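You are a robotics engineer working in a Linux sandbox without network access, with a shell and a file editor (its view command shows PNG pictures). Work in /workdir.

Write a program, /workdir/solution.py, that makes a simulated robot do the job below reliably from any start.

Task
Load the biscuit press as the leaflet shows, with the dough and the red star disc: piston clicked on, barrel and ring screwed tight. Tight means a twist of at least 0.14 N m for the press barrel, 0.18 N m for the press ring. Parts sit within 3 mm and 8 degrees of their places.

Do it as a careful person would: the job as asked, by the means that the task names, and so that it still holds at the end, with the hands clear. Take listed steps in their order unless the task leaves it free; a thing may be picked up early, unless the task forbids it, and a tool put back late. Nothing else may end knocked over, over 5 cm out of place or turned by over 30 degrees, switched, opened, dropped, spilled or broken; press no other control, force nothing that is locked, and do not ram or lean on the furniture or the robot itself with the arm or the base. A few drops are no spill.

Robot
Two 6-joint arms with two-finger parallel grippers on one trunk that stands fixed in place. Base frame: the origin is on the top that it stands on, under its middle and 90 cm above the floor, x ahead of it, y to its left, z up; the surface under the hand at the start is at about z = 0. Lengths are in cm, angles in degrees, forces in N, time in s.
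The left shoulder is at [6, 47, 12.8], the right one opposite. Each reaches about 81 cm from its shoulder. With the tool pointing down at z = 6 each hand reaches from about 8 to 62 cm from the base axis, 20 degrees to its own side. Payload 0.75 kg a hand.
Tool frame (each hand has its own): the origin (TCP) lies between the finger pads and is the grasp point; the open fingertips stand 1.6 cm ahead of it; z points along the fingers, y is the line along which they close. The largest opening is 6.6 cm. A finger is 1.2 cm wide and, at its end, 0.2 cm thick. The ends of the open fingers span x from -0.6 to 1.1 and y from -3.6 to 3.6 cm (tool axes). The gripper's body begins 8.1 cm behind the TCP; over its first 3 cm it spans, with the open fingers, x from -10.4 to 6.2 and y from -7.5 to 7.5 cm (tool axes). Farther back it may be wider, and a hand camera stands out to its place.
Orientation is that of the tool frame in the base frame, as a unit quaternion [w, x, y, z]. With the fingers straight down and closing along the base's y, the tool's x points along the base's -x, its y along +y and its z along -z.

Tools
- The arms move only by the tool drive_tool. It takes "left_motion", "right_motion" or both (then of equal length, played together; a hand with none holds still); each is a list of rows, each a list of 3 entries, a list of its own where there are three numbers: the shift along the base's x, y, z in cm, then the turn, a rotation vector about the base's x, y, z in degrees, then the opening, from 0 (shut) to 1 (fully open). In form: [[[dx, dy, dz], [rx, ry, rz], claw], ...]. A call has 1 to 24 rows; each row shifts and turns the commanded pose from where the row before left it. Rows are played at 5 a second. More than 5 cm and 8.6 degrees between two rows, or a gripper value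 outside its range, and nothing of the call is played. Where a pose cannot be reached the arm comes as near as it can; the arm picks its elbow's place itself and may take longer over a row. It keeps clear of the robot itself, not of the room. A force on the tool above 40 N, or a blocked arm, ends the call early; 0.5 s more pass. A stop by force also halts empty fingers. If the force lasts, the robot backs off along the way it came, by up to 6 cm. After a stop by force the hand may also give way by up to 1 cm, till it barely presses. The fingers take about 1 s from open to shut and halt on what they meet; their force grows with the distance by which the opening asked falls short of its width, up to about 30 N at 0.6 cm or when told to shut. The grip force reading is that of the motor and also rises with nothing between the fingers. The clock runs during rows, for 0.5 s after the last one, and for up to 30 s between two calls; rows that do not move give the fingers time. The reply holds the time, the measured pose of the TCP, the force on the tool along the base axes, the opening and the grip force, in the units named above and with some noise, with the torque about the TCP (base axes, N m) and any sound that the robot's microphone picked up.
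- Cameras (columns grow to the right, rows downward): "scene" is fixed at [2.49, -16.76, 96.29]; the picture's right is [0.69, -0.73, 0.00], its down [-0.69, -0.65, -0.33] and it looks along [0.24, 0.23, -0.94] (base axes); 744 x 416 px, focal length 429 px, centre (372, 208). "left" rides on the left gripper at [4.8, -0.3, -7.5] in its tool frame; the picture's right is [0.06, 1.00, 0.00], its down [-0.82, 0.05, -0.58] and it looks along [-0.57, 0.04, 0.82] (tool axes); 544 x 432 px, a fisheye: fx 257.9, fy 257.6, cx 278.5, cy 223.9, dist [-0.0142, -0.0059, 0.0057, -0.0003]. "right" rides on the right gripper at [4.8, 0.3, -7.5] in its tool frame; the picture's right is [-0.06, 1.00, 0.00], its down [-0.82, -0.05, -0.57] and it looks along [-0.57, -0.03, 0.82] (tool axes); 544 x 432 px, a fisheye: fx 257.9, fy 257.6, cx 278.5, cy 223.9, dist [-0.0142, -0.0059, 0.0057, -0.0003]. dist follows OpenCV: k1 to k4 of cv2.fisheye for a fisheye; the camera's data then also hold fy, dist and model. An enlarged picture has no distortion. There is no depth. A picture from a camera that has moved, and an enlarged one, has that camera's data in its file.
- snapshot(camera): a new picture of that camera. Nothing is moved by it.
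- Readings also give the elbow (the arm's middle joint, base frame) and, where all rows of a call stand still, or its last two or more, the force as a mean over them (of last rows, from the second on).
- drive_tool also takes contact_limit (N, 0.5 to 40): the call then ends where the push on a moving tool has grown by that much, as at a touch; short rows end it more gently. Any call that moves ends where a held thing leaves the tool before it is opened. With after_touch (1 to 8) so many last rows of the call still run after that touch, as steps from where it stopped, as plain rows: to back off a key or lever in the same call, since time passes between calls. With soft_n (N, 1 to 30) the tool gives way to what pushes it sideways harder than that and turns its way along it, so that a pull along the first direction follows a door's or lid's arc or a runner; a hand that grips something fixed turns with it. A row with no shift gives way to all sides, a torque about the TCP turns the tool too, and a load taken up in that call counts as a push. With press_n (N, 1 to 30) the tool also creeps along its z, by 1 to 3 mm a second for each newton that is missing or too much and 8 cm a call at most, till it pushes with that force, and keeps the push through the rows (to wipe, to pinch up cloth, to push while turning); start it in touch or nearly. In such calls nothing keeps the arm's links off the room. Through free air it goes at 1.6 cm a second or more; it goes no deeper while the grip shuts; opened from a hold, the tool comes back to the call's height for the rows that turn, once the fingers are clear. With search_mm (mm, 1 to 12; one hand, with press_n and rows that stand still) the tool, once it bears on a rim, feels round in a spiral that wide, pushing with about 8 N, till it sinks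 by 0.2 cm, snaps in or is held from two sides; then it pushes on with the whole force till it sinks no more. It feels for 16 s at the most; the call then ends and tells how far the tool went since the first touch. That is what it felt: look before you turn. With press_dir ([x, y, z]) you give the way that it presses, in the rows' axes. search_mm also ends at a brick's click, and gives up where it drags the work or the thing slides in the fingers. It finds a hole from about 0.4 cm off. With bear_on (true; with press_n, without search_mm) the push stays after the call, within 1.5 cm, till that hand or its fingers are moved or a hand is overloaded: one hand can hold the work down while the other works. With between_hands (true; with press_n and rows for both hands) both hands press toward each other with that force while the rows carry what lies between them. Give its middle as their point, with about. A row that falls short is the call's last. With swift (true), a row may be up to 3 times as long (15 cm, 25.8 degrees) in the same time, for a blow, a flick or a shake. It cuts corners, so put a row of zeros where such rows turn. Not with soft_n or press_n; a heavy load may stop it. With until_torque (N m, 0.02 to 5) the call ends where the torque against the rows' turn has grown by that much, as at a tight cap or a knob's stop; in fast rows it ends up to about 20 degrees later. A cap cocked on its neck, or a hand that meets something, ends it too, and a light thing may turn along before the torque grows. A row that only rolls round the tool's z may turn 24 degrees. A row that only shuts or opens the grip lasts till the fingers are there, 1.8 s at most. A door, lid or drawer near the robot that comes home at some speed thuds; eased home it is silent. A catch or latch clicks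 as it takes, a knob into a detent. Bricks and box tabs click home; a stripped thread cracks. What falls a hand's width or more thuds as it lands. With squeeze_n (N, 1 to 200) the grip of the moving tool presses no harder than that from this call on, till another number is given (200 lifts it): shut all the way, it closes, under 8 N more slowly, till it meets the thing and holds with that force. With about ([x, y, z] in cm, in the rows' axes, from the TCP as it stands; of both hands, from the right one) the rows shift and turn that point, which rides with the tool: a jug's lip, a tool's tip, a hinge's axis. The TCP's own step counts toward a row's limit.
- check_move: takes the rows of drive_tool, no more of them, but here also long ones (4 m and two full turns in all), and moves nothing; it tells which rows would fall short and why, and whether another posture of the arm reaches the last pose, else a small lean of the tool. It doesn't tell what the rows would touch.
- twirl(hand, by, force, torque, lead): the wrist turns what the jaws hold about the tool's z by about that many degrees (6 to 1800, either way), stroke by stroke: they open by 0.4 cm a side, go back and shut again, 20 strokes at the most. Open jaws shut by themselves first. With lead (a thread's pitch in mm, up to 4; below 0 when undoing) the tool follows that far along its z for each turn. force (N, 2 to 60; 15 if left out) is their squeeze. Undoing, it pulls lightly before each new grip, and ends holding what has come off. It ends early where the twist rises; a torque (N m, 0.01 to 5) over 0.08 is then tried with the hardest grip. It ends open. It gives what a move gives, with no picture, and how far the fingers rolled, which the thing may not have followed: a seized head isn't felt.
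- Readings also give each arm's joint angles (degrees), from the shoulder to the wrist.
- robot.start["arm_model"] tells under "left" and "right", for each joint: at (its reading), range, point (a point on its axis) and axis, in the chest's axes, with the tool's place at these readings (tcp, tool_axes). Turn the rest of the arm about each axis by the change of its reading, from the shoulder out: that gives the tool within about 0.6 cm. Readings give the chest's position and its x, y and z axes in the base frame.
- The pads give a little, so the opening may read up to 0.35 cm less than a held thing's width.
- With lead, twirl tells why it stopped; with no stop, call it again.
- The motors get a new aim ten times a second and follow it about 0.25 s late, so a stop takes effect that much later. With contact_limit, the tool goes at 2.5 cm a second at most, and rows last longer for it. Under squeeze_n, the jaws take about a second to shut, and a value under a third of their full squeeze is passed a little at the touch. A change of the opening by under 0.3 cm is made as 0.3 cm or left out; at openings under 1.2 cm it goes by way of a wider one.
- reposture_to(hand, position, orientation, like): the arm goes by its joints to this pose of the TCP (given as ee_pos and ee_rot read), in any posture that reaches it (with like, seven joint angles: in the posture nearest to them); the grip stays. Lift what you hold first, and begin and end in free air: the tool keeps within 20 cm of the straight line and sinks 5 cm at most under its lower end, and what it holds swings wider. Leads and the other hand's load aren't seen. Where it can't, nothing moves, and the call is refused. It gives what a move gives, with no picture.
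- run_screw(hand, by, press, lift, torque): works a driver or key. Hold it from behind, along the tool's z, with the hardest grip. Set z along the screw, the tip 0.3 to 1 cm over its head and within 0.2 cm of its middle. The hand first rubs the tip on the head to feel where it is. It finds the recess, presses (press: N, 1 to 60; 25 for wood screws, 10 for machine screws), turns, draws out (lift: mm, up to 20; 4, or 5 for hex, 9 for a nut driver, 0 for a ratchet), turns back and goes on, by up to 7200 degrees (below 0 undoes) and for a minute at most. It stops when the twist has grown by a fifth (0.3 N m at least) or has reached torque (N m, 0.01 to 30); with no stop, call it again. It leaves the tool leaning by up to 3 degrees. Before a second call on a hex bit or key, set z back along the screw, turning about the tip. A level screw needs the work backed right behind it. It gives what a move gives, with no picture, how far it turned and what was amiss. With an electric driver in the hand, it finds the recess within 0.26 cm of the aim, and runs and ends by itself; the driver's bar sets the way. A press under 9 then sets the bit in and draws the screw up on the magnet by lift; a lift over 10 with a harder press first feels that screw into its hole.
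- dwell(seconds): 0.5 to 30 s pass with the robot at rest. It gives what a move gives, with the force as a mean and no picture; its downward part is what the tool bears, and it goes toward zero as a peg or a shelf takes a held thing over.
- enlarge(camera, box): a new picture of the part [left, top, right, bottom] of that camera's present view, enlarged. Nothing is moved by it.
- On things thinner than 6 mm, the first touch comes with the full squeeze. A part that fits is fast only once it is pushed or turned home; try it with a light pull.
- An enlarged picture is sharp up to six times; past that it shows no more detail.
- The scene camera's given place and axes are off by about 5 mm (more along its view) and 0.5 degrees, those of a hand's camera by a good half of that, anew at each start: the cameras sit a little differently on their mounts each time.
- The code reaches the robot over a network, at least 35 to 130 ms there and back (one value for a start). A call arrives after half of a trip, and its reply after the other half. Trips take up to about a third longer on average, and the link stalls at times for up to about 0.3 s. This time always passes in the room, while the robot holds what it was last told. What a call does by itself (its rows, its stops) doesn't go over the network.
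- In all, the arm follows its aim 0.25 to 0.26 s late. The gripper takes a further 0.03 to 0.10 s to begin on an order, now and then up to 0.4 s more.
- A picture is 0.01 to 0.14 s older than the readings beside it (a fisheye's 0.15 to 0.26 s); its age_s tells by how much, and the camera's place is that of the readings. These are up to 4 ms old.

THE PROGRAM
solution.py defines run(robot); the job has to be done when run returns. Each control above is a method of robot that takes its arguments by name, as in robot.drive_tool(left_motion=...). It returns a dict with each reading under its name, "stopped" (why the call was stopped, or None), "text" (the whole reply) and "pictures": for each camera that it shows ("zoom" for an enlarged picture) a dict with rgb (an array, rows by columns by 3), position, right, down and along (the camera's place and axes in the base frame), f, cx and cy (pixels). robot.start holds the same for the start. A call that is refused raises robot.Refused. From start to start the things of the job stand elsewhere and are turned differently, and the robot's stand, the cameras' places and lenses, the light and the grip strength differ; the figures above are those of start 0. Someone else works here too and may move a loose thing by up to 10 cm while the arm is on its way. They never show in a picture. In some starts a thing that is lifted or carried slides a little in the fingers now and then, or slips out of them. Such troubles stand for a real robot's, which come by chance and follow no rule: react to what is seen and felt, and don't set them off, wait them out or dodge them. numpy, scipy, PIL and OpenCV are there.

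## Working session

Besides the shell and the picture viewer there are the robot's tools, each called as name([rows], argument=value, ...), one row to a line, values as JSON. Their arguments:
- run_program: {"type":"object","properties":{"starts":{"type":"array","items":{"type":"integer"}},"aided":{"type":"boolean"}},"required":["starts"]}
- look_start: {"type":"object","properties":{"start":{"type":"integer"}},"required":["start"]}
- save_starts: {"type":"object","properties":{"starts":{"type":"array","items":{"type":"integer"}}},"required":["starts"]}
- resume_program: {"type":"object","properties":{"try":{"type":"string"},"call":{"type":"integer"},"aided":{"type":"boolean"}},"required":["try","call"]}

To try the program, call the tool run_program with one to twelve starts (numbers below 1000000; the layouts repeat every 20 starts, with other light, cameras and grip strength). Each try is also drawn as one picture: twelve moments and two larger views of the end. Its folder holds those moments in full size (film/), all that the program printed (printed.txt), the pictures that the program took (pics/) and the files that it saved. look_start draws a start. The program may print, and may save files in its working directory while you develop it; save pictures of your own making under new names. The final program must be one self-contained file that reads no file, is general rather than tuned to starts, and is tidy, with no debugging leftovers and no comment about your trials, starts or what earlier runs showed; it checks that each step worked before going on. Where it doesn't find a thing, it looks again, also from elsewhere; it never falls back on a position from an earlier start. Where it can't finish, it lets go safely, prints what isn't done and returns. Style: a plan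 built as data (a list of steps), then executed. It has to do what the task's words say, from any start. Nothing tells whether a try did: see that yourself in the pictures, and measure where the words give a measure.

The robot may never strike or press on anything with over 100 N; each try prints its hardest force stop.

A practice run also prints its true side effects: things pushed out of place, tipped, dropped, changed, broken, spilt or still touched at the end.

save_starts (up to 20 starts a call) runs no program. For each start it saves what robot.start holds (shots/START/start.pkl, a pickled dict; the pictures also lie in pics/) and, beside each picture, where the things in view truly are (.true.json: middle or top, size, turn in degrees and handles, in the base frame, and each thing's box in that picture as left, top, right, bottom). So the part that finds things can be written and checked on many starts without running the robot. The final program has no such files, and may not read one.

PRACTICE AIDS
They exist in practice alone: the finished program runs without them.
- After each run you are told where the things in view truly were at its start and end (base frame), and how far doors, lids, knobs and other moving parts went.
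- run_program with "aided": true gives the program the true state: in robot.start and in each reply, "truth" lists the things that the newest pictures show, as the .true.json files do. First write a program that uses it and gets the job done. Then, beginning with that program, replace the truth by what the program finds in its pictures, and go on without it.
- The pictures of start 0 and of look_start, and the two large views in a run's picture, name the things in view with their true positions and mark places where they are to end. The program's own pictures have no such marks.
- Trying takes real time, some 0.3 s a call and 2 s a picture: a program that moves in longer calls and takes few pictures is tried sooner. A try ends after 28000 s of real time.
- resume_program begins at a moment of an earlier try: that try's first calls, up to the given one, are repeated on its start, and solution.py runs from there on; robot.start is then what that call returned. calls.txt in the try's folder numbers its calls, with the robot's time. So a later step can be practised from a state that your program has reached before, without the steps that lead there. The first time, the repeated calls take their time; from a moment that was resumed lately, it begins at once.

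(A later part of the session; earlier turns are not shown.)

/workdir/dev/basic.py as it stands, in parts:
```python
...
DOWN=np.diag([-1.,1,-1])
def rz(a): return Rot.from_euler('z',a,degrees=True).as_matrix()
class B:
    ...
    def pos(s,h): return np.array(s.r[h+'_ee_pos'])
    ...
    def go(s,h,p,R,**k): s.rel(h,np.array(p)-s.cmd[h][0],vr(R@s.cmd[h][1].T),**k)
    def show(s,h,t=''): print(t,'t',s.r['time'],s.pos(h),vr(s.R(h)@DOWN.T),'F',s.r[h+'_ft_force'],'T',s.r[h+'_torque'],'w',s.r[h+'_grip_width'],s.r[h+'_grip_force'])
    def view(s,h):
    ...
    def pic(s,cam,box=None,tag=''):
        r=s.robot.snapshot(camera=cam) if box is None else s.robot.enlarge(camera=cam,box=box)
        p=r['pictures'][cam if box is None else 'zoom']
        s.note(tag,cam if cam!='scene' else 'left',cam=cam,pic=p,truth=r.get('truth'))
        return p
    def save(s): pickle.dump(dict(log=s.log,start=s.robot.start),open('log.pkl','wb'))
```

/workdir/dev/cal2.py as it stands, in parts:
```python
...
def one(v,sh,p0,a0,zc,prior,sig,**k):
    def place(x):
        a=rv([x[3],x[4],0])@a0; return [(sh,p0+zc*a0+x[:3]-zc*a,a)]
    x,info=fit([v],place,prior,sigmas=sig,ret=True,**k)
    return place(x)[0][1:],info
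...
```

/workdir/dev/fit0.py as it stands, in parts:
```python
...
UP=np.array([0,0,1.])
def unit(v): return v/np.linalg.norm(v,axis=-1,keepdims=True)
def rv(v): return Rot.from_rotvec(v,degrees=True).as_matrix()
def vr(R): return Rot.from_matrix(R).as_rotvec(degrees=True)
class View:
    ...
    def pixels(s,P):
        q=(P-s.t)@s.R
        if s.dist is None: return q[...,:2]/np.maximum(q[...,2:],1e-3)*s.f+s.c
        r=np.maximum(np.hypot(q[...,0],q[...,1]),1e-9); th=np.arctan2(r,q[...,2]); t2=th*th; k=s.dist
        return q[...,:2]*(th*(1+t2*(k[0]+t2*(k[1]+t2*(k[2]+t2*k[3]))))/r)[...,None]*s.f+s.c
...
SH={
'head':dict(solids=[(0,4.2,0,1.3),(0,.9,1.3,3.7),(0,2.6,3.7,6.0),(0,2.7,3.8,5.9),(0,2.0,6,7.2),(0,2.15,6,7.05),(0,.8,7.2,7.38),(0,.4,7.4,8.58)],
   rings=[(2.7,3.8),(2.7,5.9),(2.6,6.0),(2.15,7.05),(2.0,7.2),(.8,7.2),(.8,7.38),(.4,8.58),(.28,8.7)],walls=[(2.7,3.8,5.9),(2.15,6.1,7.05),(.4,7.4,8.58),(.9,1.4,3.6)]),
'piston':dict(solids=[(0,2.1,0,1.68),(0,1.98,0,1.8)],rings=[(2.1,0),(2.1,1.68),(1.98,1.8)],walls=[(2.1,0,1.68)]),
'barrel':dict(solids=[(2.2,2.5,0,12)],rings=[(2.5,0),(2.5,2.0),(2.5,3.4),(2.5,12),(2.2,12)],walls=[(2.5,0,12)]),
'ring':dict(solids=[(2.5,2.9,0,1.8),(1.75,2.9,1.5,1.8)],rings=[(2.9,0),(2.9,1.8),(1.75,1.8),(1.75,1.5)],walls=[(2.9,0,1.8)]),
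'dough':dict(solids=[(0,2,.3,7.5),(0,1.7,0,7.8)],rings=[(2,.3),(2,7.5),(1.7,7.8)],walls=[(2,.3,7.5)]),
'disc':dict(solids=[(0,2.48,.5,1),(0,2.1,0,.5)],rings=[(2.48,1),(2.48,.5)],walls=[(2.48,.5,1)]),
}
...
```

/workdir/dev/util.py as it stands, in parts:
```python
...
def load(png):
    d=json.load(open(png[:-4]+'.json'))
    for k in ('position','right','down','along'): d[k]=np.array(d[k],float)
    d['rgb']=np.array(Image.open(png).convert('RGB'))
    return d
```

View /workdir/pics/m.png

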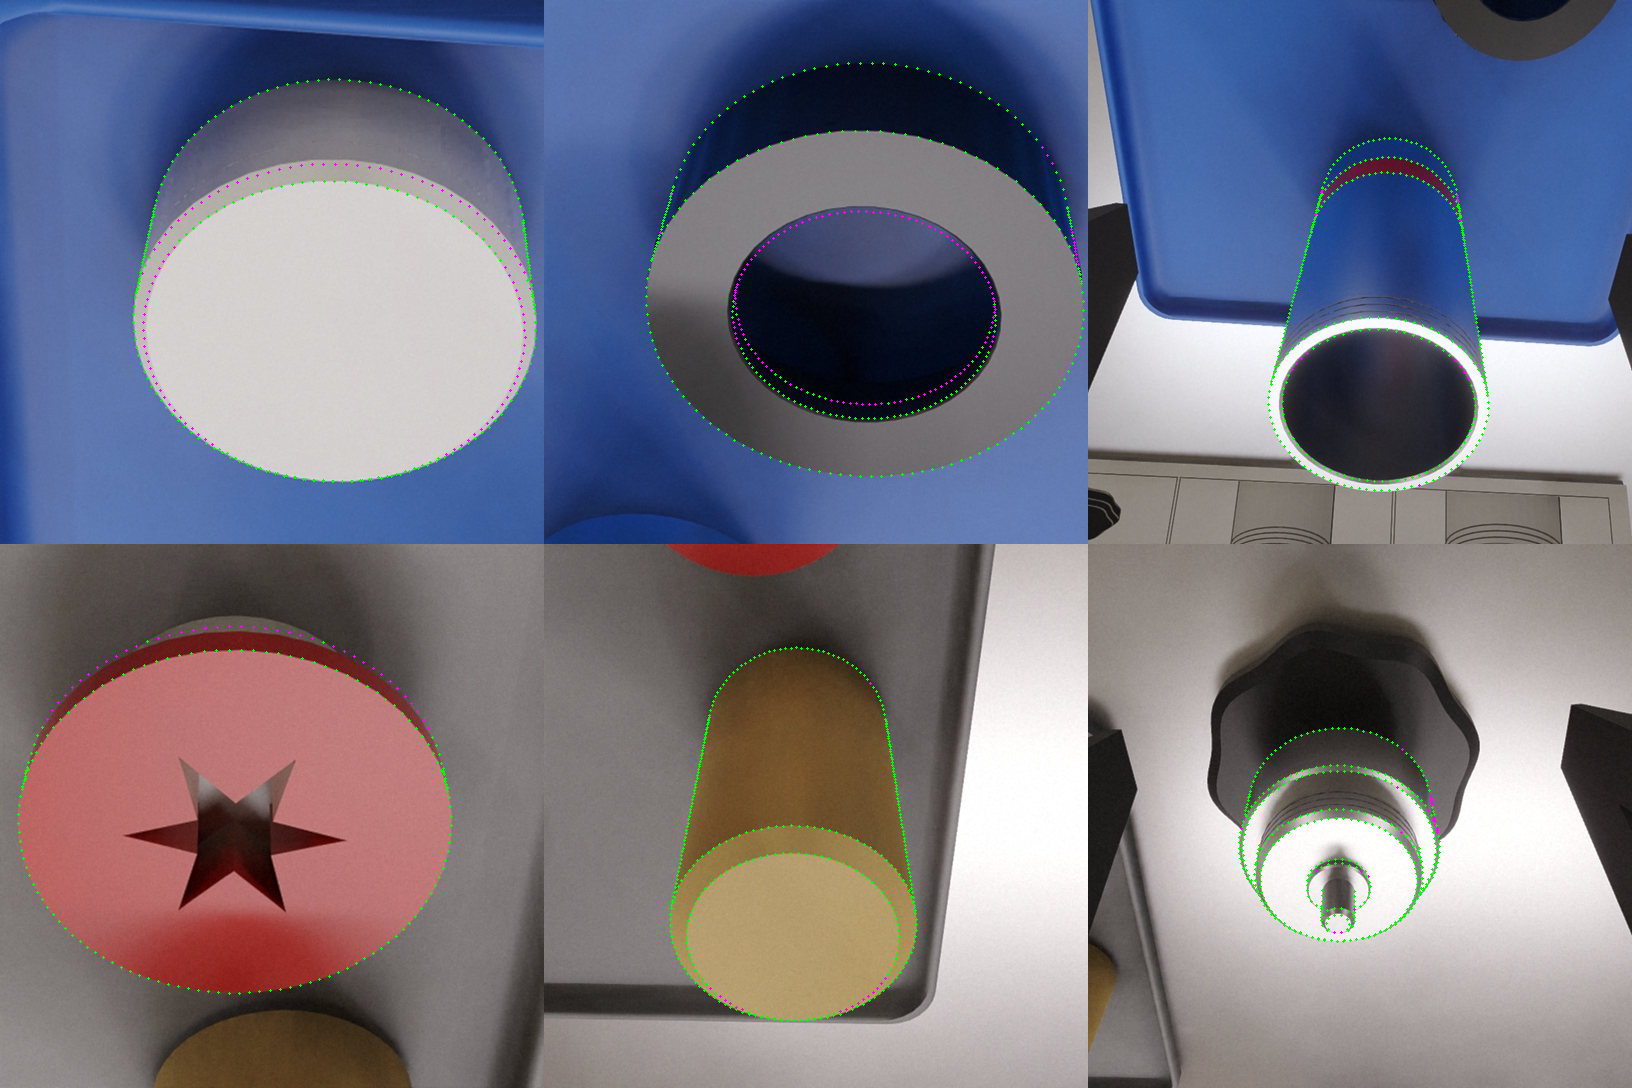

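```bash
cd /workdir; python3 - <<'E'
import re
s=open('dev/fit0.py').read()
s=s.replace("'piston':dict(solids=[(0,2.1,0,1.68),(0,1.98,0,1.8)],rings=[(2.1,0),(2.1,1.68),(1.98,1.8)],walls=[(2.1,0,1.68)])","'piston':dict(solids=[(0,2.1,0,1.65),(0,1.95,0,1.8)],rings=[(2.1,0),(2.1,1.65),(1.95,1.8)],walls=[(2.1,0,1.65)])")
s=s.replace("solids=[(2.5,2.9,0,1.8),(1.75,2.9,1.5,1.8)],rings=[(2.9,0),(2.9,1.8),(1.75,1.8),(1.75,1.5)]","solids=[(2.5,2.9,0,1.8),(1.8,2.9,1.4,1.8)],rings=[(2.9,0),(2.9,1.8),(1.8,1.8),(1.8,1.4)]")
s=s.replace("solids=[(0,2.48,.5,1),(0,2.1,0,.5)],rings=[(2.48,1),(2.48,.5)],walls=[(2.48,.5,1)]","solids=[(0,2.48,.6,1),(0,2.1,0,.6)],rings=[(2.48,1),(2.48,.6)],walls=[(2.48,.6,1)]")
open('dev/fit0.py','w').write(s)
E
cat > dev/cal3.py <<'E'
import sys; sys.path.insert(0,'dev')
from cal2 import *
O=pickle.load(open('dev/cal2.pkl','rb'))
for n,fixed in (('piston',1),('ring',1),('barrel',3),('disc',0),('dough',1),('head',1)):
    sh=SH[n]; nr=len(sh['rings']); N=2*nr+len(sh['walls']); H=np.zeros((N,N)); g=np.zeros(N); qs=[]
    for o in O:
        if o['n']!=n: continue
        v=View(o['l']['pic']); Ht=max(z for r,z in sh['rings'])
        (p,a),info=one(v,sh,o['p'],o['a'],Ht*.8,[1,1,1,5,5],(5,3,1.5,1,1))
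        o['p'],o['a'],o['q']=p,a,info['k'].mean(); qs.append(o['q'])
        _,_,I,uv,nn,X=info['meta'][0]
        rad=X-p; rad=unit(rad-np.outer(rad@a,a))
        jr=((v.pixels(X+1e-3*rad)-v.pixels(X))*nn).sum(1)*1e3; jz=((v.pixels(X+1e-3*a)-v.pixels(X))*nn).sum(1)*1e3
        Jd=np.zeros((len(X),N))
        for k,i in enumerate(I):
            if i<100: Jd[k,2*i]=jr[k]; Jd[k,2*i+1]=jz[k]
            else: Jd[k,2*nr+i-100]=jr[k]
        w=(info['k']>.15)*1.; Jp=info['J']; r=info['res']
        P=np.linalg.solve(Jp.T@(Jp*w[:,None])+1e-6*np.eye(5),(Jp*w[:,None]).T)
        Jd=Jd-Jp@(P@Jd); r=r-Jp@(P@r)
        H+=Jd.T@(Jd*w[:,None]); g+=Jd.T@(w*r)
    pr=np.full(N,1/.1**2); pr[2*fixed:2*fixed+2]=1e12
    d=np.linalg.solve(H+np.diag(pr),g); sd=np.sqrt(np.diag(np.linalg.inv(H+np.diag(pr))))
    print(n,'q',np.round(qs,2))
    for i,(r,z) in enumerate(sh['rings']): print('   ring %.3f %.3f -> %.3f %.3f  (%.3f %.3f)'%(r,z,r+d[2*i],z+d[2*i+1],sd[2*i],sd[2*i+1]))
    for i,w in enumerate(sh['walls']): print('   wall',w,'%.3f'%(w[0]+d[2*nr+i]))
pickle.dump(O,open('dev/cal2.pkl','wb'))
E
python3 dev/cal3.py
```

```text
piston q [0.52 0.82 0.79 0.8  0.42 0.47 0.77 0.73 0.47 0.74 0.77 0.79 0.77 0.77 0.74 0.79 0.79 0.76 0.8  0.76]
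   ring 2.100 0.000 -> 2.101 0.016  (0.001 0.003)
   ring 2.100 1.650 -> 2.100 1.650  (0.000 0.000)
   ring 1.950 1.800 -> 1.949 1.805  (0.000 0.001)
   wall (2.1, 0, 1.65) 2.100
ring q [0.59 0.58 0.64 0.61 0.67 0.62 0.62 0.65 0.64 0.67 0.6  0.6  0.61 0.61 0.62 0.61 0.62 0.64 0.65 0.66]
   ring 2.900 0.000 -> 2.906 0.053  (0.001 0.005)
   ring 2.900 1.800 -> 2.900 1.800  (0.000 0.000)
   ring 1.800 1.800 -> 1.806 1.810  (0.000 0.001)
   ring 1.800 1.400 -> 1.810 1.397  (0.001 0.003)
   wall (2.9, 0, 1.8) 2.904
barrel q [0.55 0.71 0.62 0.52 0.66 0.53 0.64 0.6  0.48 0.6  0.47 0.63 0.57 0.47 0.62 0.5  0.67 0.61 0.5  0.73]
   ring 2.500 0.000 -> 2.493 -0.053  (0.004 0.028)
   ring 2.500 2.000 -> 2.514 1.946  (0.003 0.023)
   ring 2.500 3.400 -> 2.490 3.353  (0.003 0.019)
   ring 2.500 12.000 -> 2.500 12.000  (0.000 0.000)
   ring 2.200 12.000 -> 2.197 11.921  (0.001 0.003)
   wall (2.5, 0, 12) 2.501
disc q [0.83 0.88 0.87 0.86 0.82 0.83 0.88 0.85 0.83 0.85 0.82 0.86 0.85 0.83 0.86 0.81 0.85 0.83 0.8  0.85]
   ring 2.480 1.000 -> 2.480 1.000  (0.000 0.000)
   ring 2.480 0.600 -> 2.477 0.599  (0.001 0.003)
   wall (2.48, 0.6, 1) 2.479
dough q [0.77 0.81 0.79 0.78 0.79 0.78 0.84 0.81 0.8  0.79 0.78 0.81 0.79 0.8  0.79 0.78 0.82 0.8  0.8  0.78]
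   ring 2.000 0.300 -> 1.999 0.294  (0.002 0.013)
   ring 2.000 7.500 -> 2.000 7.500  (0.000 0.000)
   ring 1.700 7.800 -> 1.699 7.808  (0.001 0.002)
   wall (2, 0.3, 7.5) 1.998
head q [0.85 0.81 0.82 0.82 0.74 0.85 0.74 0.84 0.84 0.76 0.82 0.81 0.83 0.81 0.73 0.84 0.83 0.82 0.82 0.73]
   ring 2.700 3.800 -> 2.693 3.728  (0.002 0.011)
   ring 2.700 5.900 -> 2.700 5.900  (0.000 0.000)
   ring 2.600 6.000 -> 2.600 6.023  (0.001 0.004)
   ring 2.150 7.050 -> 2.138 7.057  (0.001 0.004)
   ring 2.000 7.200 -> 1.985 7.220  (0.001 0.004)
   ring 0.800 7.200 -> 0.797 7.247  (0.002 0.010)
   ring 0.800 7.380 -> 0.800 7.406  (0.001 0.006)
   ring 0.400 8.580 -> 0.402 8.599  (0.002 0.007)
   ring 0.280 8.700 -> 0.302 8.703  (0.002 0.008)
   wall (2.7, 3.8, 5.9) 2.693
   wall (2.15, 6.1, 7.05) 2.147
   wall (0.4, 7.4, 8.58) 0.392
   wall (0.9, 1.4, 3.6) 0.900
```

```bash
cd /workdir; python3 - <<'E'
s=open('dev/fit0.py').read()
s=s.replace("'barrel':dict(solids=[(2.2,2.5,0,12)],rings=[(2.5,0),(2.5,2.0),(2.5,3.4),(2.5,12),(2.2,12)]","'barrel':dict(solids=[(2.2,2.5,0,11.9),(2.3,2.5,11.9,12)],rings=[(2.5,0),(2.5,2.0),(2.5,3.4),(2.5,12),(2.2,11.9),(2.3,12)]")
s=s.replace("rings=[(2.7,3.8),(2.7,5.9),(2.6,6.0),(2.15,7.05),(2.0,7.2),(.8,7.2),(.8,7.38),(.4,8.58),(.28,8.7)],walls=[(2.7,3.8,5.9),(2.15,6.1,7.05),(.4,7.4,8.58)","rings=[(2.7,3.7),(2.7,5.9),(2.6,6.0),(2.14,7.05),(1.99,7.2),(.8,7.2),(.8,7.38),(.4,8.6),(.3,8.7)],walls=[(2.7,3.7,5.9),(2.14,6.1,7.05),(.4,7.4,8.6)")
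s=s.replace("(0,2.7,3.8,5.9),(0,2.0,6,7.2),(0,2.15,6,7.05)","(0,2.7,3.7,5.9),(0,1.99,6,7.2),(0,2.14,6,7.05)")
open('dev/fit0.py','w').write(s)
E
python3 dev/cal3.py | grep -A11 -E "^(barrel|head)" | grep -v -E "disc|2.48" ; cat > dev/kin.py <<'E'
from fit0 import *
IDX=[0,1,3,4,5,6]
def chain(model,q,chest=np.array([0,0,12.8])):
    R=np.eye(3); t=np.zeros(3); P=[];A=[]
    for i in IDX:
        p=R@np.array(model['point'][i])+t; a=R@unit(np.array(model['axis'][i])); P.append(p+chest);A.append(a)
        Q=rv(a*(q[i]-model['at'][i])); R=Q@R; t=Q@(t-p)+p
    return np.array(P),np.array(A),R@np.array(model['tcp'])+t+chest,R@np.array(model['tool_axes']).T
E
cat > dev/cal4.py <<'E'
import sys; sys.path.insert(0,'dev')
from kin import *; import pickle
from scipy.optimize import least_squares
O=pickle.load(open('dev/cal2.pkl','rb'))
ST={s:pickle.load(open(f'runs/006_start{s}/log.pkl','rb'))['start'] for s in (0,8,17,10)}
HT={'piston':1.8,'ring':1.8,'barrel':12,'head':7,'disc':1,'dough':7.8}
QM={'piston':.7,'ring':.55,'barrel':.5,'head':.7,'disc':.7,'dough':.7}
for s in ST:
  for h in('left','right'):
    oo=[o for o in O if o['s']==s and o['l']['h']==h and o['q']>QM[o['n']]]
    for o in oo:
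        r=o['l']['read']; o['P'],o['A'],tcp,R=chain(ST[s]['arm_model'][h],r[h+'_joint angles']); o['tcp']=np.array(r[h+'_ee_pos']); o['R']=Rot.from_quat(r[h+'_ee_rot'],scalar_first=True).as_matrix()
        o['fk']=tcp-o['tcp']
    print(s,h,len(oo),'fk err',np.abs([o['fk'] for o in oo]).max(0))
    def res(x,mode):
        out=[]
        for o in oo:
            top=o['p']+HT[o['n']]*o['a']; a=o['a']; c=o['l']['pic']['position']
            Q=rv(o['R']@x[9:12]); top=c+Q@(top-c)+o['R']@x[6:9]; a=Q@a
            dq=x[:6]
            for j in range(5,-1,-1):
                Q=rv(o['A'][j]*dq[j]); top=o['P'][j]+Q@(top-o['P'][j]); a=Q@a
            top=top+x[12:15]
            out+=list((top-o['p0']-HT[o['n']]*UP)/.05)+list(np.degrees(a[:2])/.3)
        return np.r_[out,x[:6]/3,x[6:9]/.3,x[9:12]/.3,x[12:15]/(1 if mode else .001)]
    for mode in(0,1):
        f=least_squares(res,np.zeros(15),args=(mode,),loss='soft_l1'); r=res(f.x,mode)[:-15].reshape(-1,5)*[.05,.05,.05,.3,.3]
        print('   dq',f.x[:6],'mount',f.x[6:9],f.x[9:12],'shift',f.x[12:],'med',np.median(np.abs(r),0),'max',np.abs(r).max(0))
E
python3 dev/cal4.py
```

```text
barrel q [0.53 0.75 0.64 0.62 0.62 0.51 0.67 0.61 0.55 0.52 0.45 0.67 0.59 0.54 0.58 0.59 0.69 0.62 0.58 0.7 ]
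   ring 2.500 2.000 -> 2.507 1.981  (0.003 0.022)
   ring 2.500 3.400 -> 2.479 3.355  (0.003 0.019)
   ring 2.500 12.000 -> 2.500 12.000  (0.000 0.000)
   ring 2.200 11.900 -> 2.195 11.893  (0.001 0.003)
   ring 2.300 12.000 -> 2.257 12.006  (0.001 0.003)
--
head q [0.87 0.83 0.85 0.85 0.78 0.87 0.76 0.86 0.87 0.79 0.85 0.83 0.85 0.84 0.76 0.87 0.85 0.84 0.85 0.77]
   ring 2.700 3.700 -> 2.696 3.707  (0.002 0.012)
   ring 2.700 5.900 -> 2.700 5.900  (0.000 0.000)
   ring 2.600 6.000 -> 2.600 6.026  (0.001 0.004)
   ring 2.140 7.050 -> 2.135 7.056  (0.001 0.004)
   ring 1.990 7.200 -> 1.983 7.218  (0.001 0.005)
   ring 0.800 7.200 -> 0.797 7.247  (0.002 0.010)
   ring 0.800 7.380 -> 0.801 7.403  (0.001 0.006)
   ring 0.400 8.600 -> 0.401 8.607  (0.002 0.008)
   ring 0.300 8.700 -> 0.303 8.713  (0.002 0.008)
   wall (2.7, 3.7, 5.9) 2.692
   wall (2.14, 6.1, 7.05) 2.143
0 left 13 fk err [0.05 0.04 0.03]
   dq [-0.02 -0.95 -0.09  0.92 -0.78  0.75] mount [-0.06  0.02  0.76] [-0.12 -0.26 -0.  ] shift [-0. -0. -0.] med [0.07 0.06 0.03 0.08 0.13] max [0.15 0.17 0.2  5.22 5.61]
   dq [-0.95 -0.39 -0.14  0.82 -1.4   0.77] mount [-0.18  0.04  0.05] [-0.15 -0.15 -0.01] shift [-0.75 -0.24 -0.41] med [0.03 0.02 0.02 0.08 0.13] max [0.08 0.08 0.27 5.44 5.41]
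0 right 15 fk err [0.04 0.1  0.06]
   dq [ 0.41 -0.19  0.26 -0.54 -0.58 -4.22] mount [-0.24 -0.11  0.32] [-0.   -0.09 -0.02] shift [-0. -0. -0.] med [0.01 0.02 0.02 0.05 0.04] max [0.04 0.04 0.03 0.3  0.19]
   dq [ 0.27  0.02 -0.07 -0.53 -0.52 -4.08] mount [-0.25 -0.09  0.03] [ 0.04 -0.06 -0.02] shift [-0.15 -0.1  -0.32] med [0.01 0.01 0.01 0.06 0.05] max [0.02 0.02 0.03 0.32 0.12]
8 left 13 fk err [0.04 0.03 0.06]
   dq [-1.23 -0.17 -0.75  2.14  1.9   1.25] mount [-0.02  0.28  0.31] [ 0.1  -0.08 -0.03] shift [-0.  0. -0.] med [0.03 0.03 0.03 0.09 0.13] max [0.09 0.14 0.44 0.93 9.31]
   dq [-1.3  -0.09 -0.83  2.12  1.85  1.4 ] mount [-0.03  0.27 -0.  ] [ 0.1  -0.05 -0.03] shift [-0.11  0.   -0.3 ] med [0.04 0.02 0.03 0.1  0.11] max [0.08 0.13 0.45 1.   9.29]
8 right 15 fk err [0.04 0.07 0.06]
   dq [-0.25 -0.41  0.54  0.88 -0.88  2.11] mount [ 0.15  0.04 -0.3 ] [0.34 0.09 0.01] shift [-0.  0.  0.] med [0.01 0.04 0.02 0.06 0.04] max [0.03 0.1  0.05 0.42 0.15]
   dq [-0.48 -0.24  0.37  0.81 -0.9   2.52] mount [ 0.12  0.04 -0.07] [0.33 0.14 0.02] shift [-0.23  0.05  0.25] med [0.01 0.02 0.02 0.07 0.04] max [0.02 0.06 0.04 0.49 0.18]
17 left 14 fk err [0.04 0.03 0.05]
   dq [-1.3   0.32 -0.31  1.33  1.57  2.21] mount [-0.44 -0.1   0.57] [ 0.16  0.15 -0.02] shift [ 0.  0. -0.] med [0.05 0.04 0.05 0.15 0.06] max [0.11 0.17 0.2  0.32 0.32]
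   dq [-0.76 -0.18 -0.    1.53  1.88  2.58] mount [-0.32 -0.12  0.07] [ 0.13 -0.02 -0.01] shift [ 0.57  0.04 -0.65] med [0.02 0.02 0.08 0.07 0.09] max [0.09 0.05 0.15 0.36 0.24]
17 right 15 fk err [0.04 0.05 0.06]
   dq [ 0.87  0.22 -0.89 -2.72  1.03  2.73] mount [-0.1   0.29 -0.22] [0.42 0.21 0.01] shift [-0.  0. -0.] med [0.04 0.04 0.06 0.14 0.11] max [0.11 0.05 0.11 0.38 0.49]
   dq [ 0.77  0.14 -0.86 -2.85  1.28  3.05] mount [-0.09  0.2  -0.06] [0.24 0.19 0.01] shift [-0.06  0.24  0.11] med [0.03 0.01 0.05 0.11 0.08] max [0.09 0.05 0.1  0.41 0.3 ]
10 left 15 fk err [0.03 0.04 0.07]
   dq [-1.19 -0.32  0.09  2.89  0.42  0.53] mount [ 0.13  0.01 -0.24] [ 0.05  0.02 -0.01] shift [ 0. -0.  0.] med [0.02 0.01 0.09 0.05 0.06] max [0.05 0.1  0.2  0.24 0.23]
   dq [-1.24 -0.46  0.28  2.88  0.4   0.48] mount [ 0.14  0.02 -0.01] [ 0.07  0.02 -0.01] shift [ 0.05 -0.1   0.24] med [0.01 0.01 0.08 0.04 0.07] max [0.04 0.08 0.22 0.25 0.22]
10 right 15 fk err [0.06 0.03 0.04]
   dq [-1.1   0.52 -0.81  1.07  2.38 -0.3 ] mount [-0.32  0.14  0.64] [-0.08  0.13 -0.01] shift [ 0. -0. -0.] med [0.06 0.09 0.02 0.07 0.12] max [0.15 0.2  0.08 0.72 0.48]
   dq [-0.43  0.2  -0.19  1.23  2.25 -1.72] mount [-0.18  0.16  0.1 ] [-0.07 -0.05 -0.03] shift [ 0.7  -0.07 -0.47] med [0.01 0.01 0.02 0.09 0.01] max [0.03 0.03 0.05 0.53 0.68]
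```

```bash
cd /workdir
python3 - <<'E'
import pickle,numpy as np
from PIL import Image
rows=[]
for s,h in((0,'left'),(8,'right')):
    D=pickle.load(open(f'runs/006_start{s}/log.pkl','rb'))
    L=[l for l in D['log'] if l['tag'].startswith('finger') and l['h']==h]
    print([(l['tag'],l['read'][h+'_grip_width'],l['read'][h+'_grip_force'],l['pic']['f']) for l in L])
    rows.append(np.hstack([(255*(l['pic']['rgb']/255.)**.6).astype('u1') for l in (L[3],L[1],L[2])]))
Image.fromarray(np.vstack(rows)).save('pics/m.png')
E
cat dev/fit0.py dev/basic.py > solution.py; cat >> solution.py <<'E'
def run(robot):
    b=B(robot)
    b.go('left',[20,30,30],DOWN)
    sv=View(robot.start['pictures']['scene'])
    for yaw in (-13,77,-103):
        b.go('right',[21,-14,14],rz(yaw)@DOWN); b.show('right')
        u=sv.pixels(b.pos('right')+[0,0,9])
        b.pic('scene',[u[0]-215,u[1]-120,u[0]+215,u[1]+120],tag='grip')
        u=sv.pixels(b.pos('right')+[0,0,4])
        b.pic('scene',[u[0]-115,u[1]-64,u[0]+115,u[1]+64],tag='grip')
    b.save()
E
```

```text
[('finger 0.75', 4.99, 0.2, 489.9), ('finger 0.5', 3.3, 0.0, 489.9), ('finger 0', 0.0, 23.4, 489.9), ('finger 1', 6.6, 0.1, 489.9)]
[('finger 0.75', 5.02, 0.1, 489.9), ('finger 0.5', 3.3, 0.1, 489.9), ('finger 0', 0.0, 22.9, 489.9), ('finger 1', 6.57, 0.0, 489.9)]
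```

View /workdir/pics/m.png

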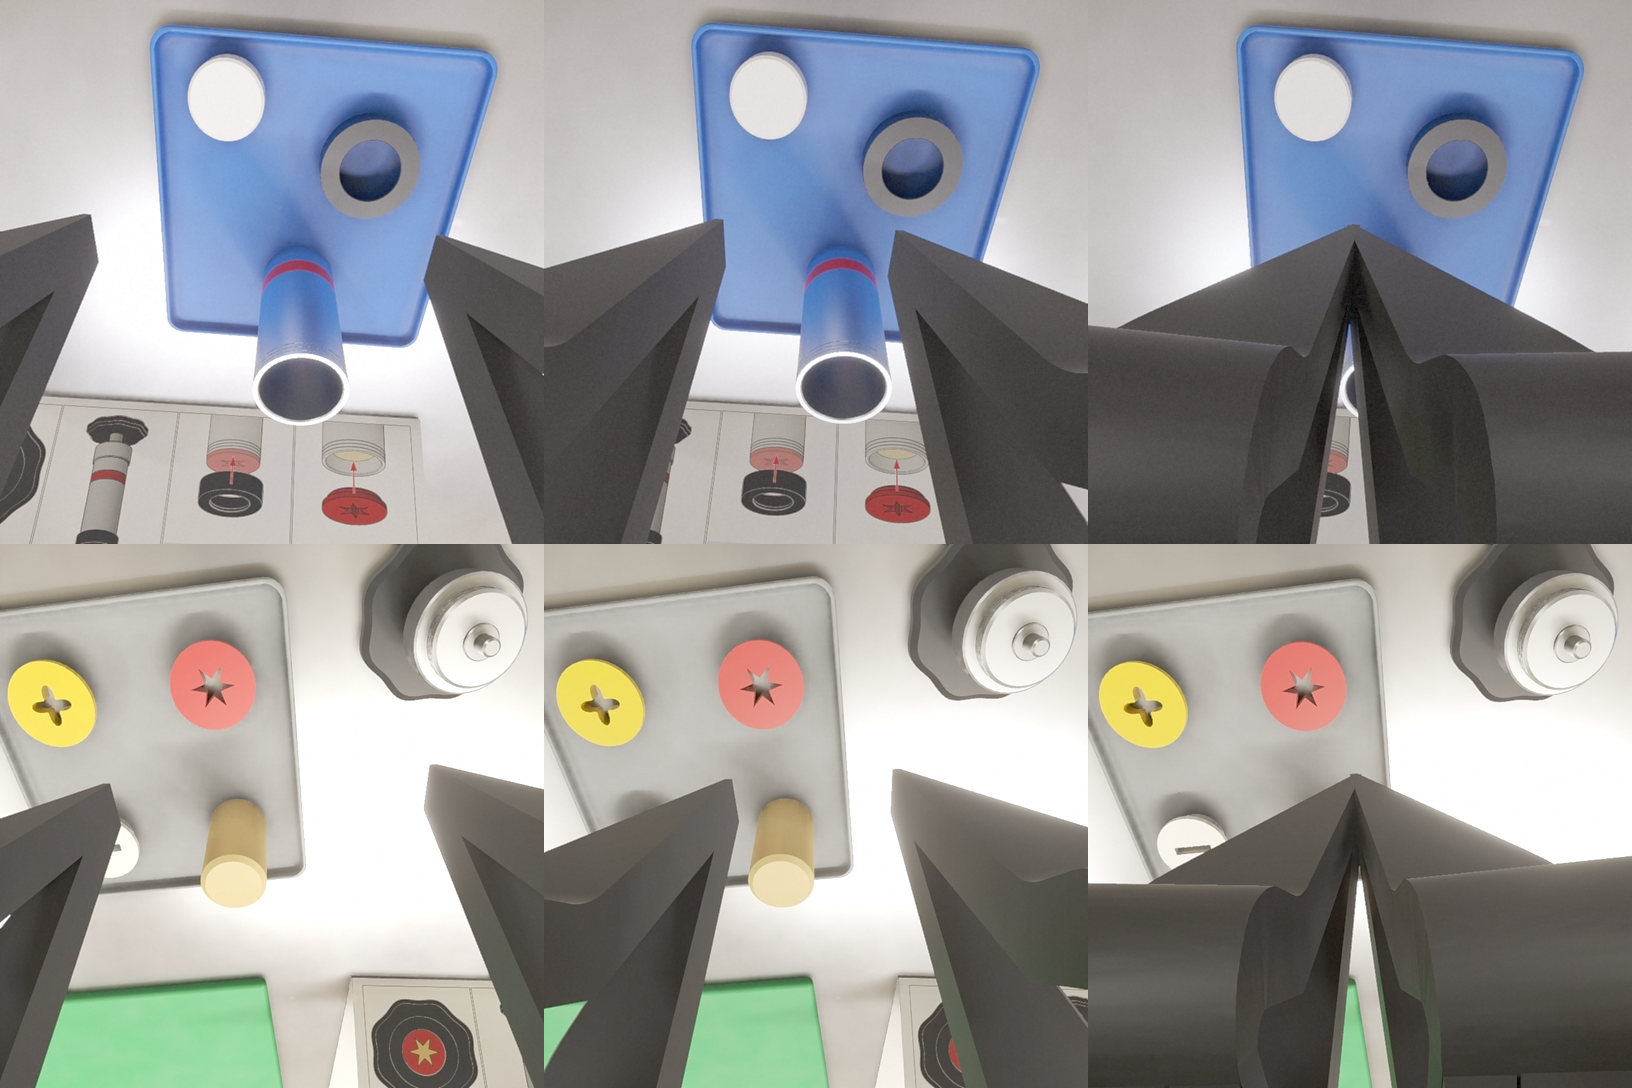

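run_program(starts=[15], aided=true)

```text
start 15: the program ran to its end; ended at 16 s after 11 calls; force stops 0; side effects: none; picture: runs/007_start15/film.png
truly, at the start (base frame, cm): biscuit press head middle [30.5, -8.6, 4.4], turned 70.0 degrees; dough roll middle [36.0, -23.2, 4.3], turned -90.0 degrees; star disc middle [26.0, -23.2, 1.9], turned -90.0 degrees; press piston middle [29.3, 10.4, 1.3], turned -109.0 degrees; press barrel middle [38.2, 14.1, 6.4], turned -91.0 degrees; press ring middle [28.3, 18.8, 1.3], turned -91.0 degrees; bar disc middle [36.0, -32.8, 1.9], turned -90.0 degrees; press disc tray middle [31.0, -28.0, 0.7], turned -90.0 degrees; flower disc middle [26.0, -32.8, 1.9], turned -90.0 degrees; press parts tray middle [33.2, 14.2, 0.6], turned -91.0 degrees; biscuit press leaflet middle [59.5, 1.3, 13.3], turned -81.0 degrees; chopping board middle [65.0, -42.0, 0.7], turned 90.0 degrees
truly, at the end (base frame, cm): biscuit press head middle [30.5, -8.6, 4.4], turned 70.0 degrees; dough roll middle [36.0, -23.2, 4.3], turned -90.0 degrees; star disc middle [26.0, -23.2, 1.9], turned -90.0 degrees; press piston middle [29.3, 10.4, 1.3], turned -109.0 degrees; press barrel middle [38.2, 14.1, 6.4], turned -91.0 degrees; press ring middle [28.3, 18.8, 1.3], turned -91.0 degrees; press disc tray middle [31.0, -28.0, 0.7], turned -90.0 degrees; flower disc middle [26.0, -32.8, 1.9], turned -90.0 degrees; bar disc middle [36.0, -32.8, 1.9], turned -90.0 degrees; press parts tray middle [33.2, 14.2, 0.6], turned -91.0 degrees; biscuit press leaflet middle [59.5, 1.3, 13.3], turned -81.0 degrees
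 t 6.0 [ 21.08 -14.11  14.4 ] [  0.23  -0.57 -12.74] F [0.8, -0.6, 4.7] T [-0.28, 0.09, 0.03] w 6.6 0.1
 t 9.7 [ 20.91 -14.13  14.15] [ 0.37  0.37 76.6 ] F [0.9, 1.9, 2.4] T [-0.29, 0.03, 0.01] w 6.6 0.1
 t 16.0 [ 20.8  -14.2   14.02] [  -1.24   -1.79 -118.81] F [-1.6, -4.4, 1.1] T [-0.2, 0.22, -0.05] w 6.6 0.1
```

```bash
cd /workdir; cat > dev/gr.py <<'E'
import sys; sys.path.insert(0,'dev')
from fit0 import *; import pickle
from PIL import Image
D=pickle.load(open('runs/007_start15/log.pkl','rb'))
L=[l for l in D['log'] if l['tag']=='grip']
ims=[]
for l,ax in((L[0],0),(L[2],1)):
    v=View(l['pic']); tcp=np.array(l['read']['right_ee_pos']); R=Rot.from_quat(l['read']['right_ee_rot'],scalar_first=True).as_matrix()
    s=28; xs=np.arange(-14*s,14*s)/s; zs=-24+np.arange(27*s)/s
    P=tcp+xs[None,:,None]*R[:,ax]+zs[:,None,None]*R[:,2]
    uv=v.pixels(P).astype('f4'); im=cv2.remap(v.rgb,uv[...,0],uv[...,1],cv2.INTER_CUBIC); im=np.clip(255*(im/130.)**.55,0,255).astype('u1')
    for z in range(-24,3,2):
        y=(z+24)*s; cv2.putText(im,str(z),(0,y+4),0,.45,(0,255,0))
        for x in range(-14,14,2): cv2.circle(im,((x+14)*s,y),1,(0,255,0),-1); 
    for x in range(-14,14,2): cv2.putText(im,str(x),((x+14)*s-8,27*s-5),0,.45,(0,255,0))
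    ims.append(im)
Image.fromarray(np.hstack(ims)).save('pics/m.png')
E
python3 dev/gr.py
```

```text
(no output)
```

View /workdir/pics/m.png

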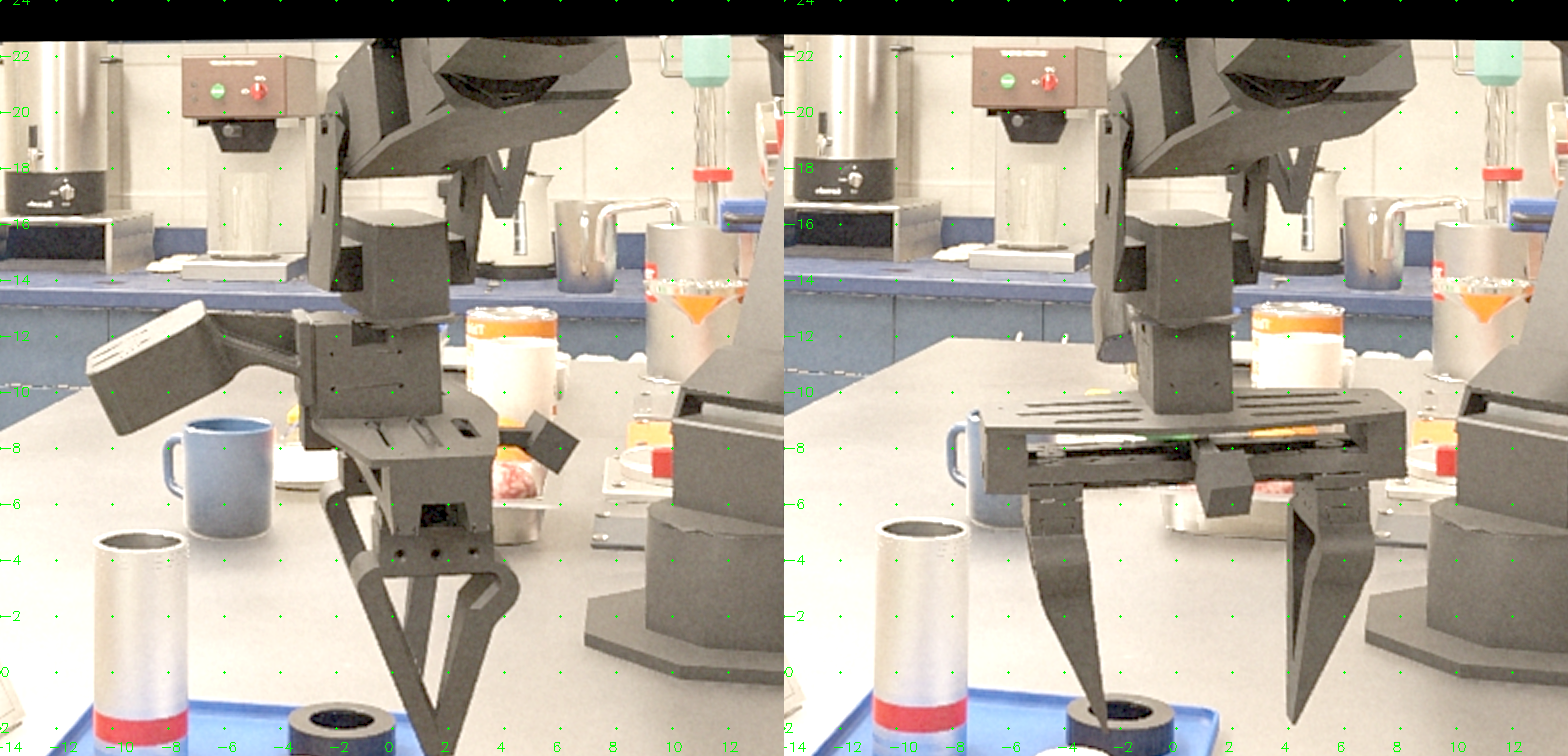

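```bash
cd /workdir
cat >> dev/kin.py <<'E'
def jac(P,A,tcp): return np.vstack([np.cross(A,tcp-P).T*np.pi/180,A.T])
E
cat > dev/fr.py <<'E'
import sys; sys.path.insert(0,'dev')
from kin import *; import pickle
import matplotlib; matplotlib.use('Agg'); import matplotlib.pyplot as plt
fig,ax=plt.subplots(3,6,figsize=(17,8))
for s in (0,8,17,10):
    D=pickle.load(open(f'runs/006_start{s}/log.pkl','rb'))
    for h in('left','right'):
        prev=None;E=[];DQ=[];TAU=[];Q=[]
        for l in D['log']:
            if l['tag']!='move' or l['h']!=h: continue
            r=l['read']; q=np.array(r[h+'_joint angles']); P,A,_,_=chain(D['start']['arm_model'][h],q)
            tcp=np.array(r[h+'_ee_pos']); R=Rot.from_quat(r[h+'_ee_rot'],scalar_first=True).as_matrix()
            J=jac(P,A,tcp); e=np.linalg.solve(J,np.r_[l['cmd'][0]-tcp,vr(l['cmd'][1]@R.T)])
            tau=J[:3].T@np.array(r[h+'_ft_force'])*180/np.pi/100+J[3:].T@np.array(r[h+'_torque'])
            if prev is not None and h+'_mean force' in r: E.append(e);DQ.append((q-prev)[IDX]);TAU.append(tau);Q.append(q[IDX])
            prev=q
        E,DQ,TAU,Q=map(np.array,(E,DQ,TAU,Q))
        for j in range(6):
            ax[0,j].plot(np.clip(DQ[:,j],-8,8),E[:,j],'.'); ax[1,j].plot(E[:,j],TAU[:,j],'.'); ax[2,j].plot(Q[:,1],E[:,j],'.')
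plt.tight_layout(); plt.savefig('pics/m.png',dpi=90)
E
python3 dev/fr.py
```

```text
Traceback (most recent call last):
  File "/workdir/dev/fr.py", line 3, in <module>
    import matplotlib; matplotlib.use('Agg'); import matplotlib.pyplot as plt
    ^^^^^^^^^^^^^^^^^
ModuleNotFoundError: No module named 'matplotlib'
```

```bash
cd /workdir; cat > dev/plot.py <<'E'
import numpy as np, cv2
from PIL import Image
COL=[(220,0,0),(0,150,0),(0,0,230),(200,130,0),(160,0,200),(0,160,170),(90,90,90),(0,0,0)]
def panel(series,title='',w=270,h=230,line=False):
    im=np.full((h,w,3),255,'u1'); X=np.concatenate([s[0] for s in series]); Y=np.concatenate([s[1] for s in series])
    x0,x1,y0,y1=X.min(),X.max()+1e-9,Y.min(),Y.max()+1e-9
    f=lambda x,y:(int(35+(x-x0)/(x1-x0)*(w-42)),int(h-18-(y-y0)/(y1-y0)*(h-34)))
    if y0<0<y1: cv2.line(im,f(x0,0),f(x1,0),(200,200,200))
    if x0<0<x1: cv2.line(im,f(0,y0),f(0,y1),(200,200,200))
    for k,(x,y) in enumerate(series):
        for i,(a,b) in enumerate(zip(x,y)):
            cv2.circle(im,f(a,b),1,COL[k%8],-1)
            if line and i: cv2.line(im,f(x[i-1],y[i-1]),f(a,b),COL[k%8])
    for t,p in(('%.2f'%y1,(0,22)),('%.2f'%y0,(0,h-18)),('%.2f'%x0,(30,h-3)),('%.2f'%x1,(w-45,h-3)),(title,(70,11))): cv2.putText(im,t,p,0,.38,(0,0,0))
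    return im
def grid(rows,out='pics/m.png'): Image.fromarray(np.vstack([np.hstack(r) for r in rows])).save(out)
E
python3 - <<'E'
s=open('dev/fr.py').read()
s=s.replace("import matplotlib; matplotlib.use('Agg'); import matplotlib.pyplot as plt\nfig,ax=plt.subplots(3,6,figsize=(17,8))","from plot import *\nS=[[[] for j in range(6)] for i in range(3)]")
s=s.replace("ax[0,j].plot(np.clip(DQ[:,j],-8,8),E[:,j],'.'); ax[1,j].plot(E[:,j],TAU[:,j],'.'); ax[2,j].plot(Q[:,1],E[:,j],'.')","S[0][j].append((np.clip(DQ[:,j],-8,8),E[:,j])); S[1][j].append((E[:,j],TAU[:,j])); S[2][j].append((Q[:,1],E[:,j]))")
s=s.replace("plt.tight_layout(); plt.savefig('pics/m.png',dpi=90)","grid([[panel(S[i][j],['err vs dq','tau vs err','err vs q2'][i]+str(j)) for j in range(6)] for i in range(3)])")
open('dev/fr.py','w').write(s)
E
python3 dev/fr.py
```

```text
(no output)
```

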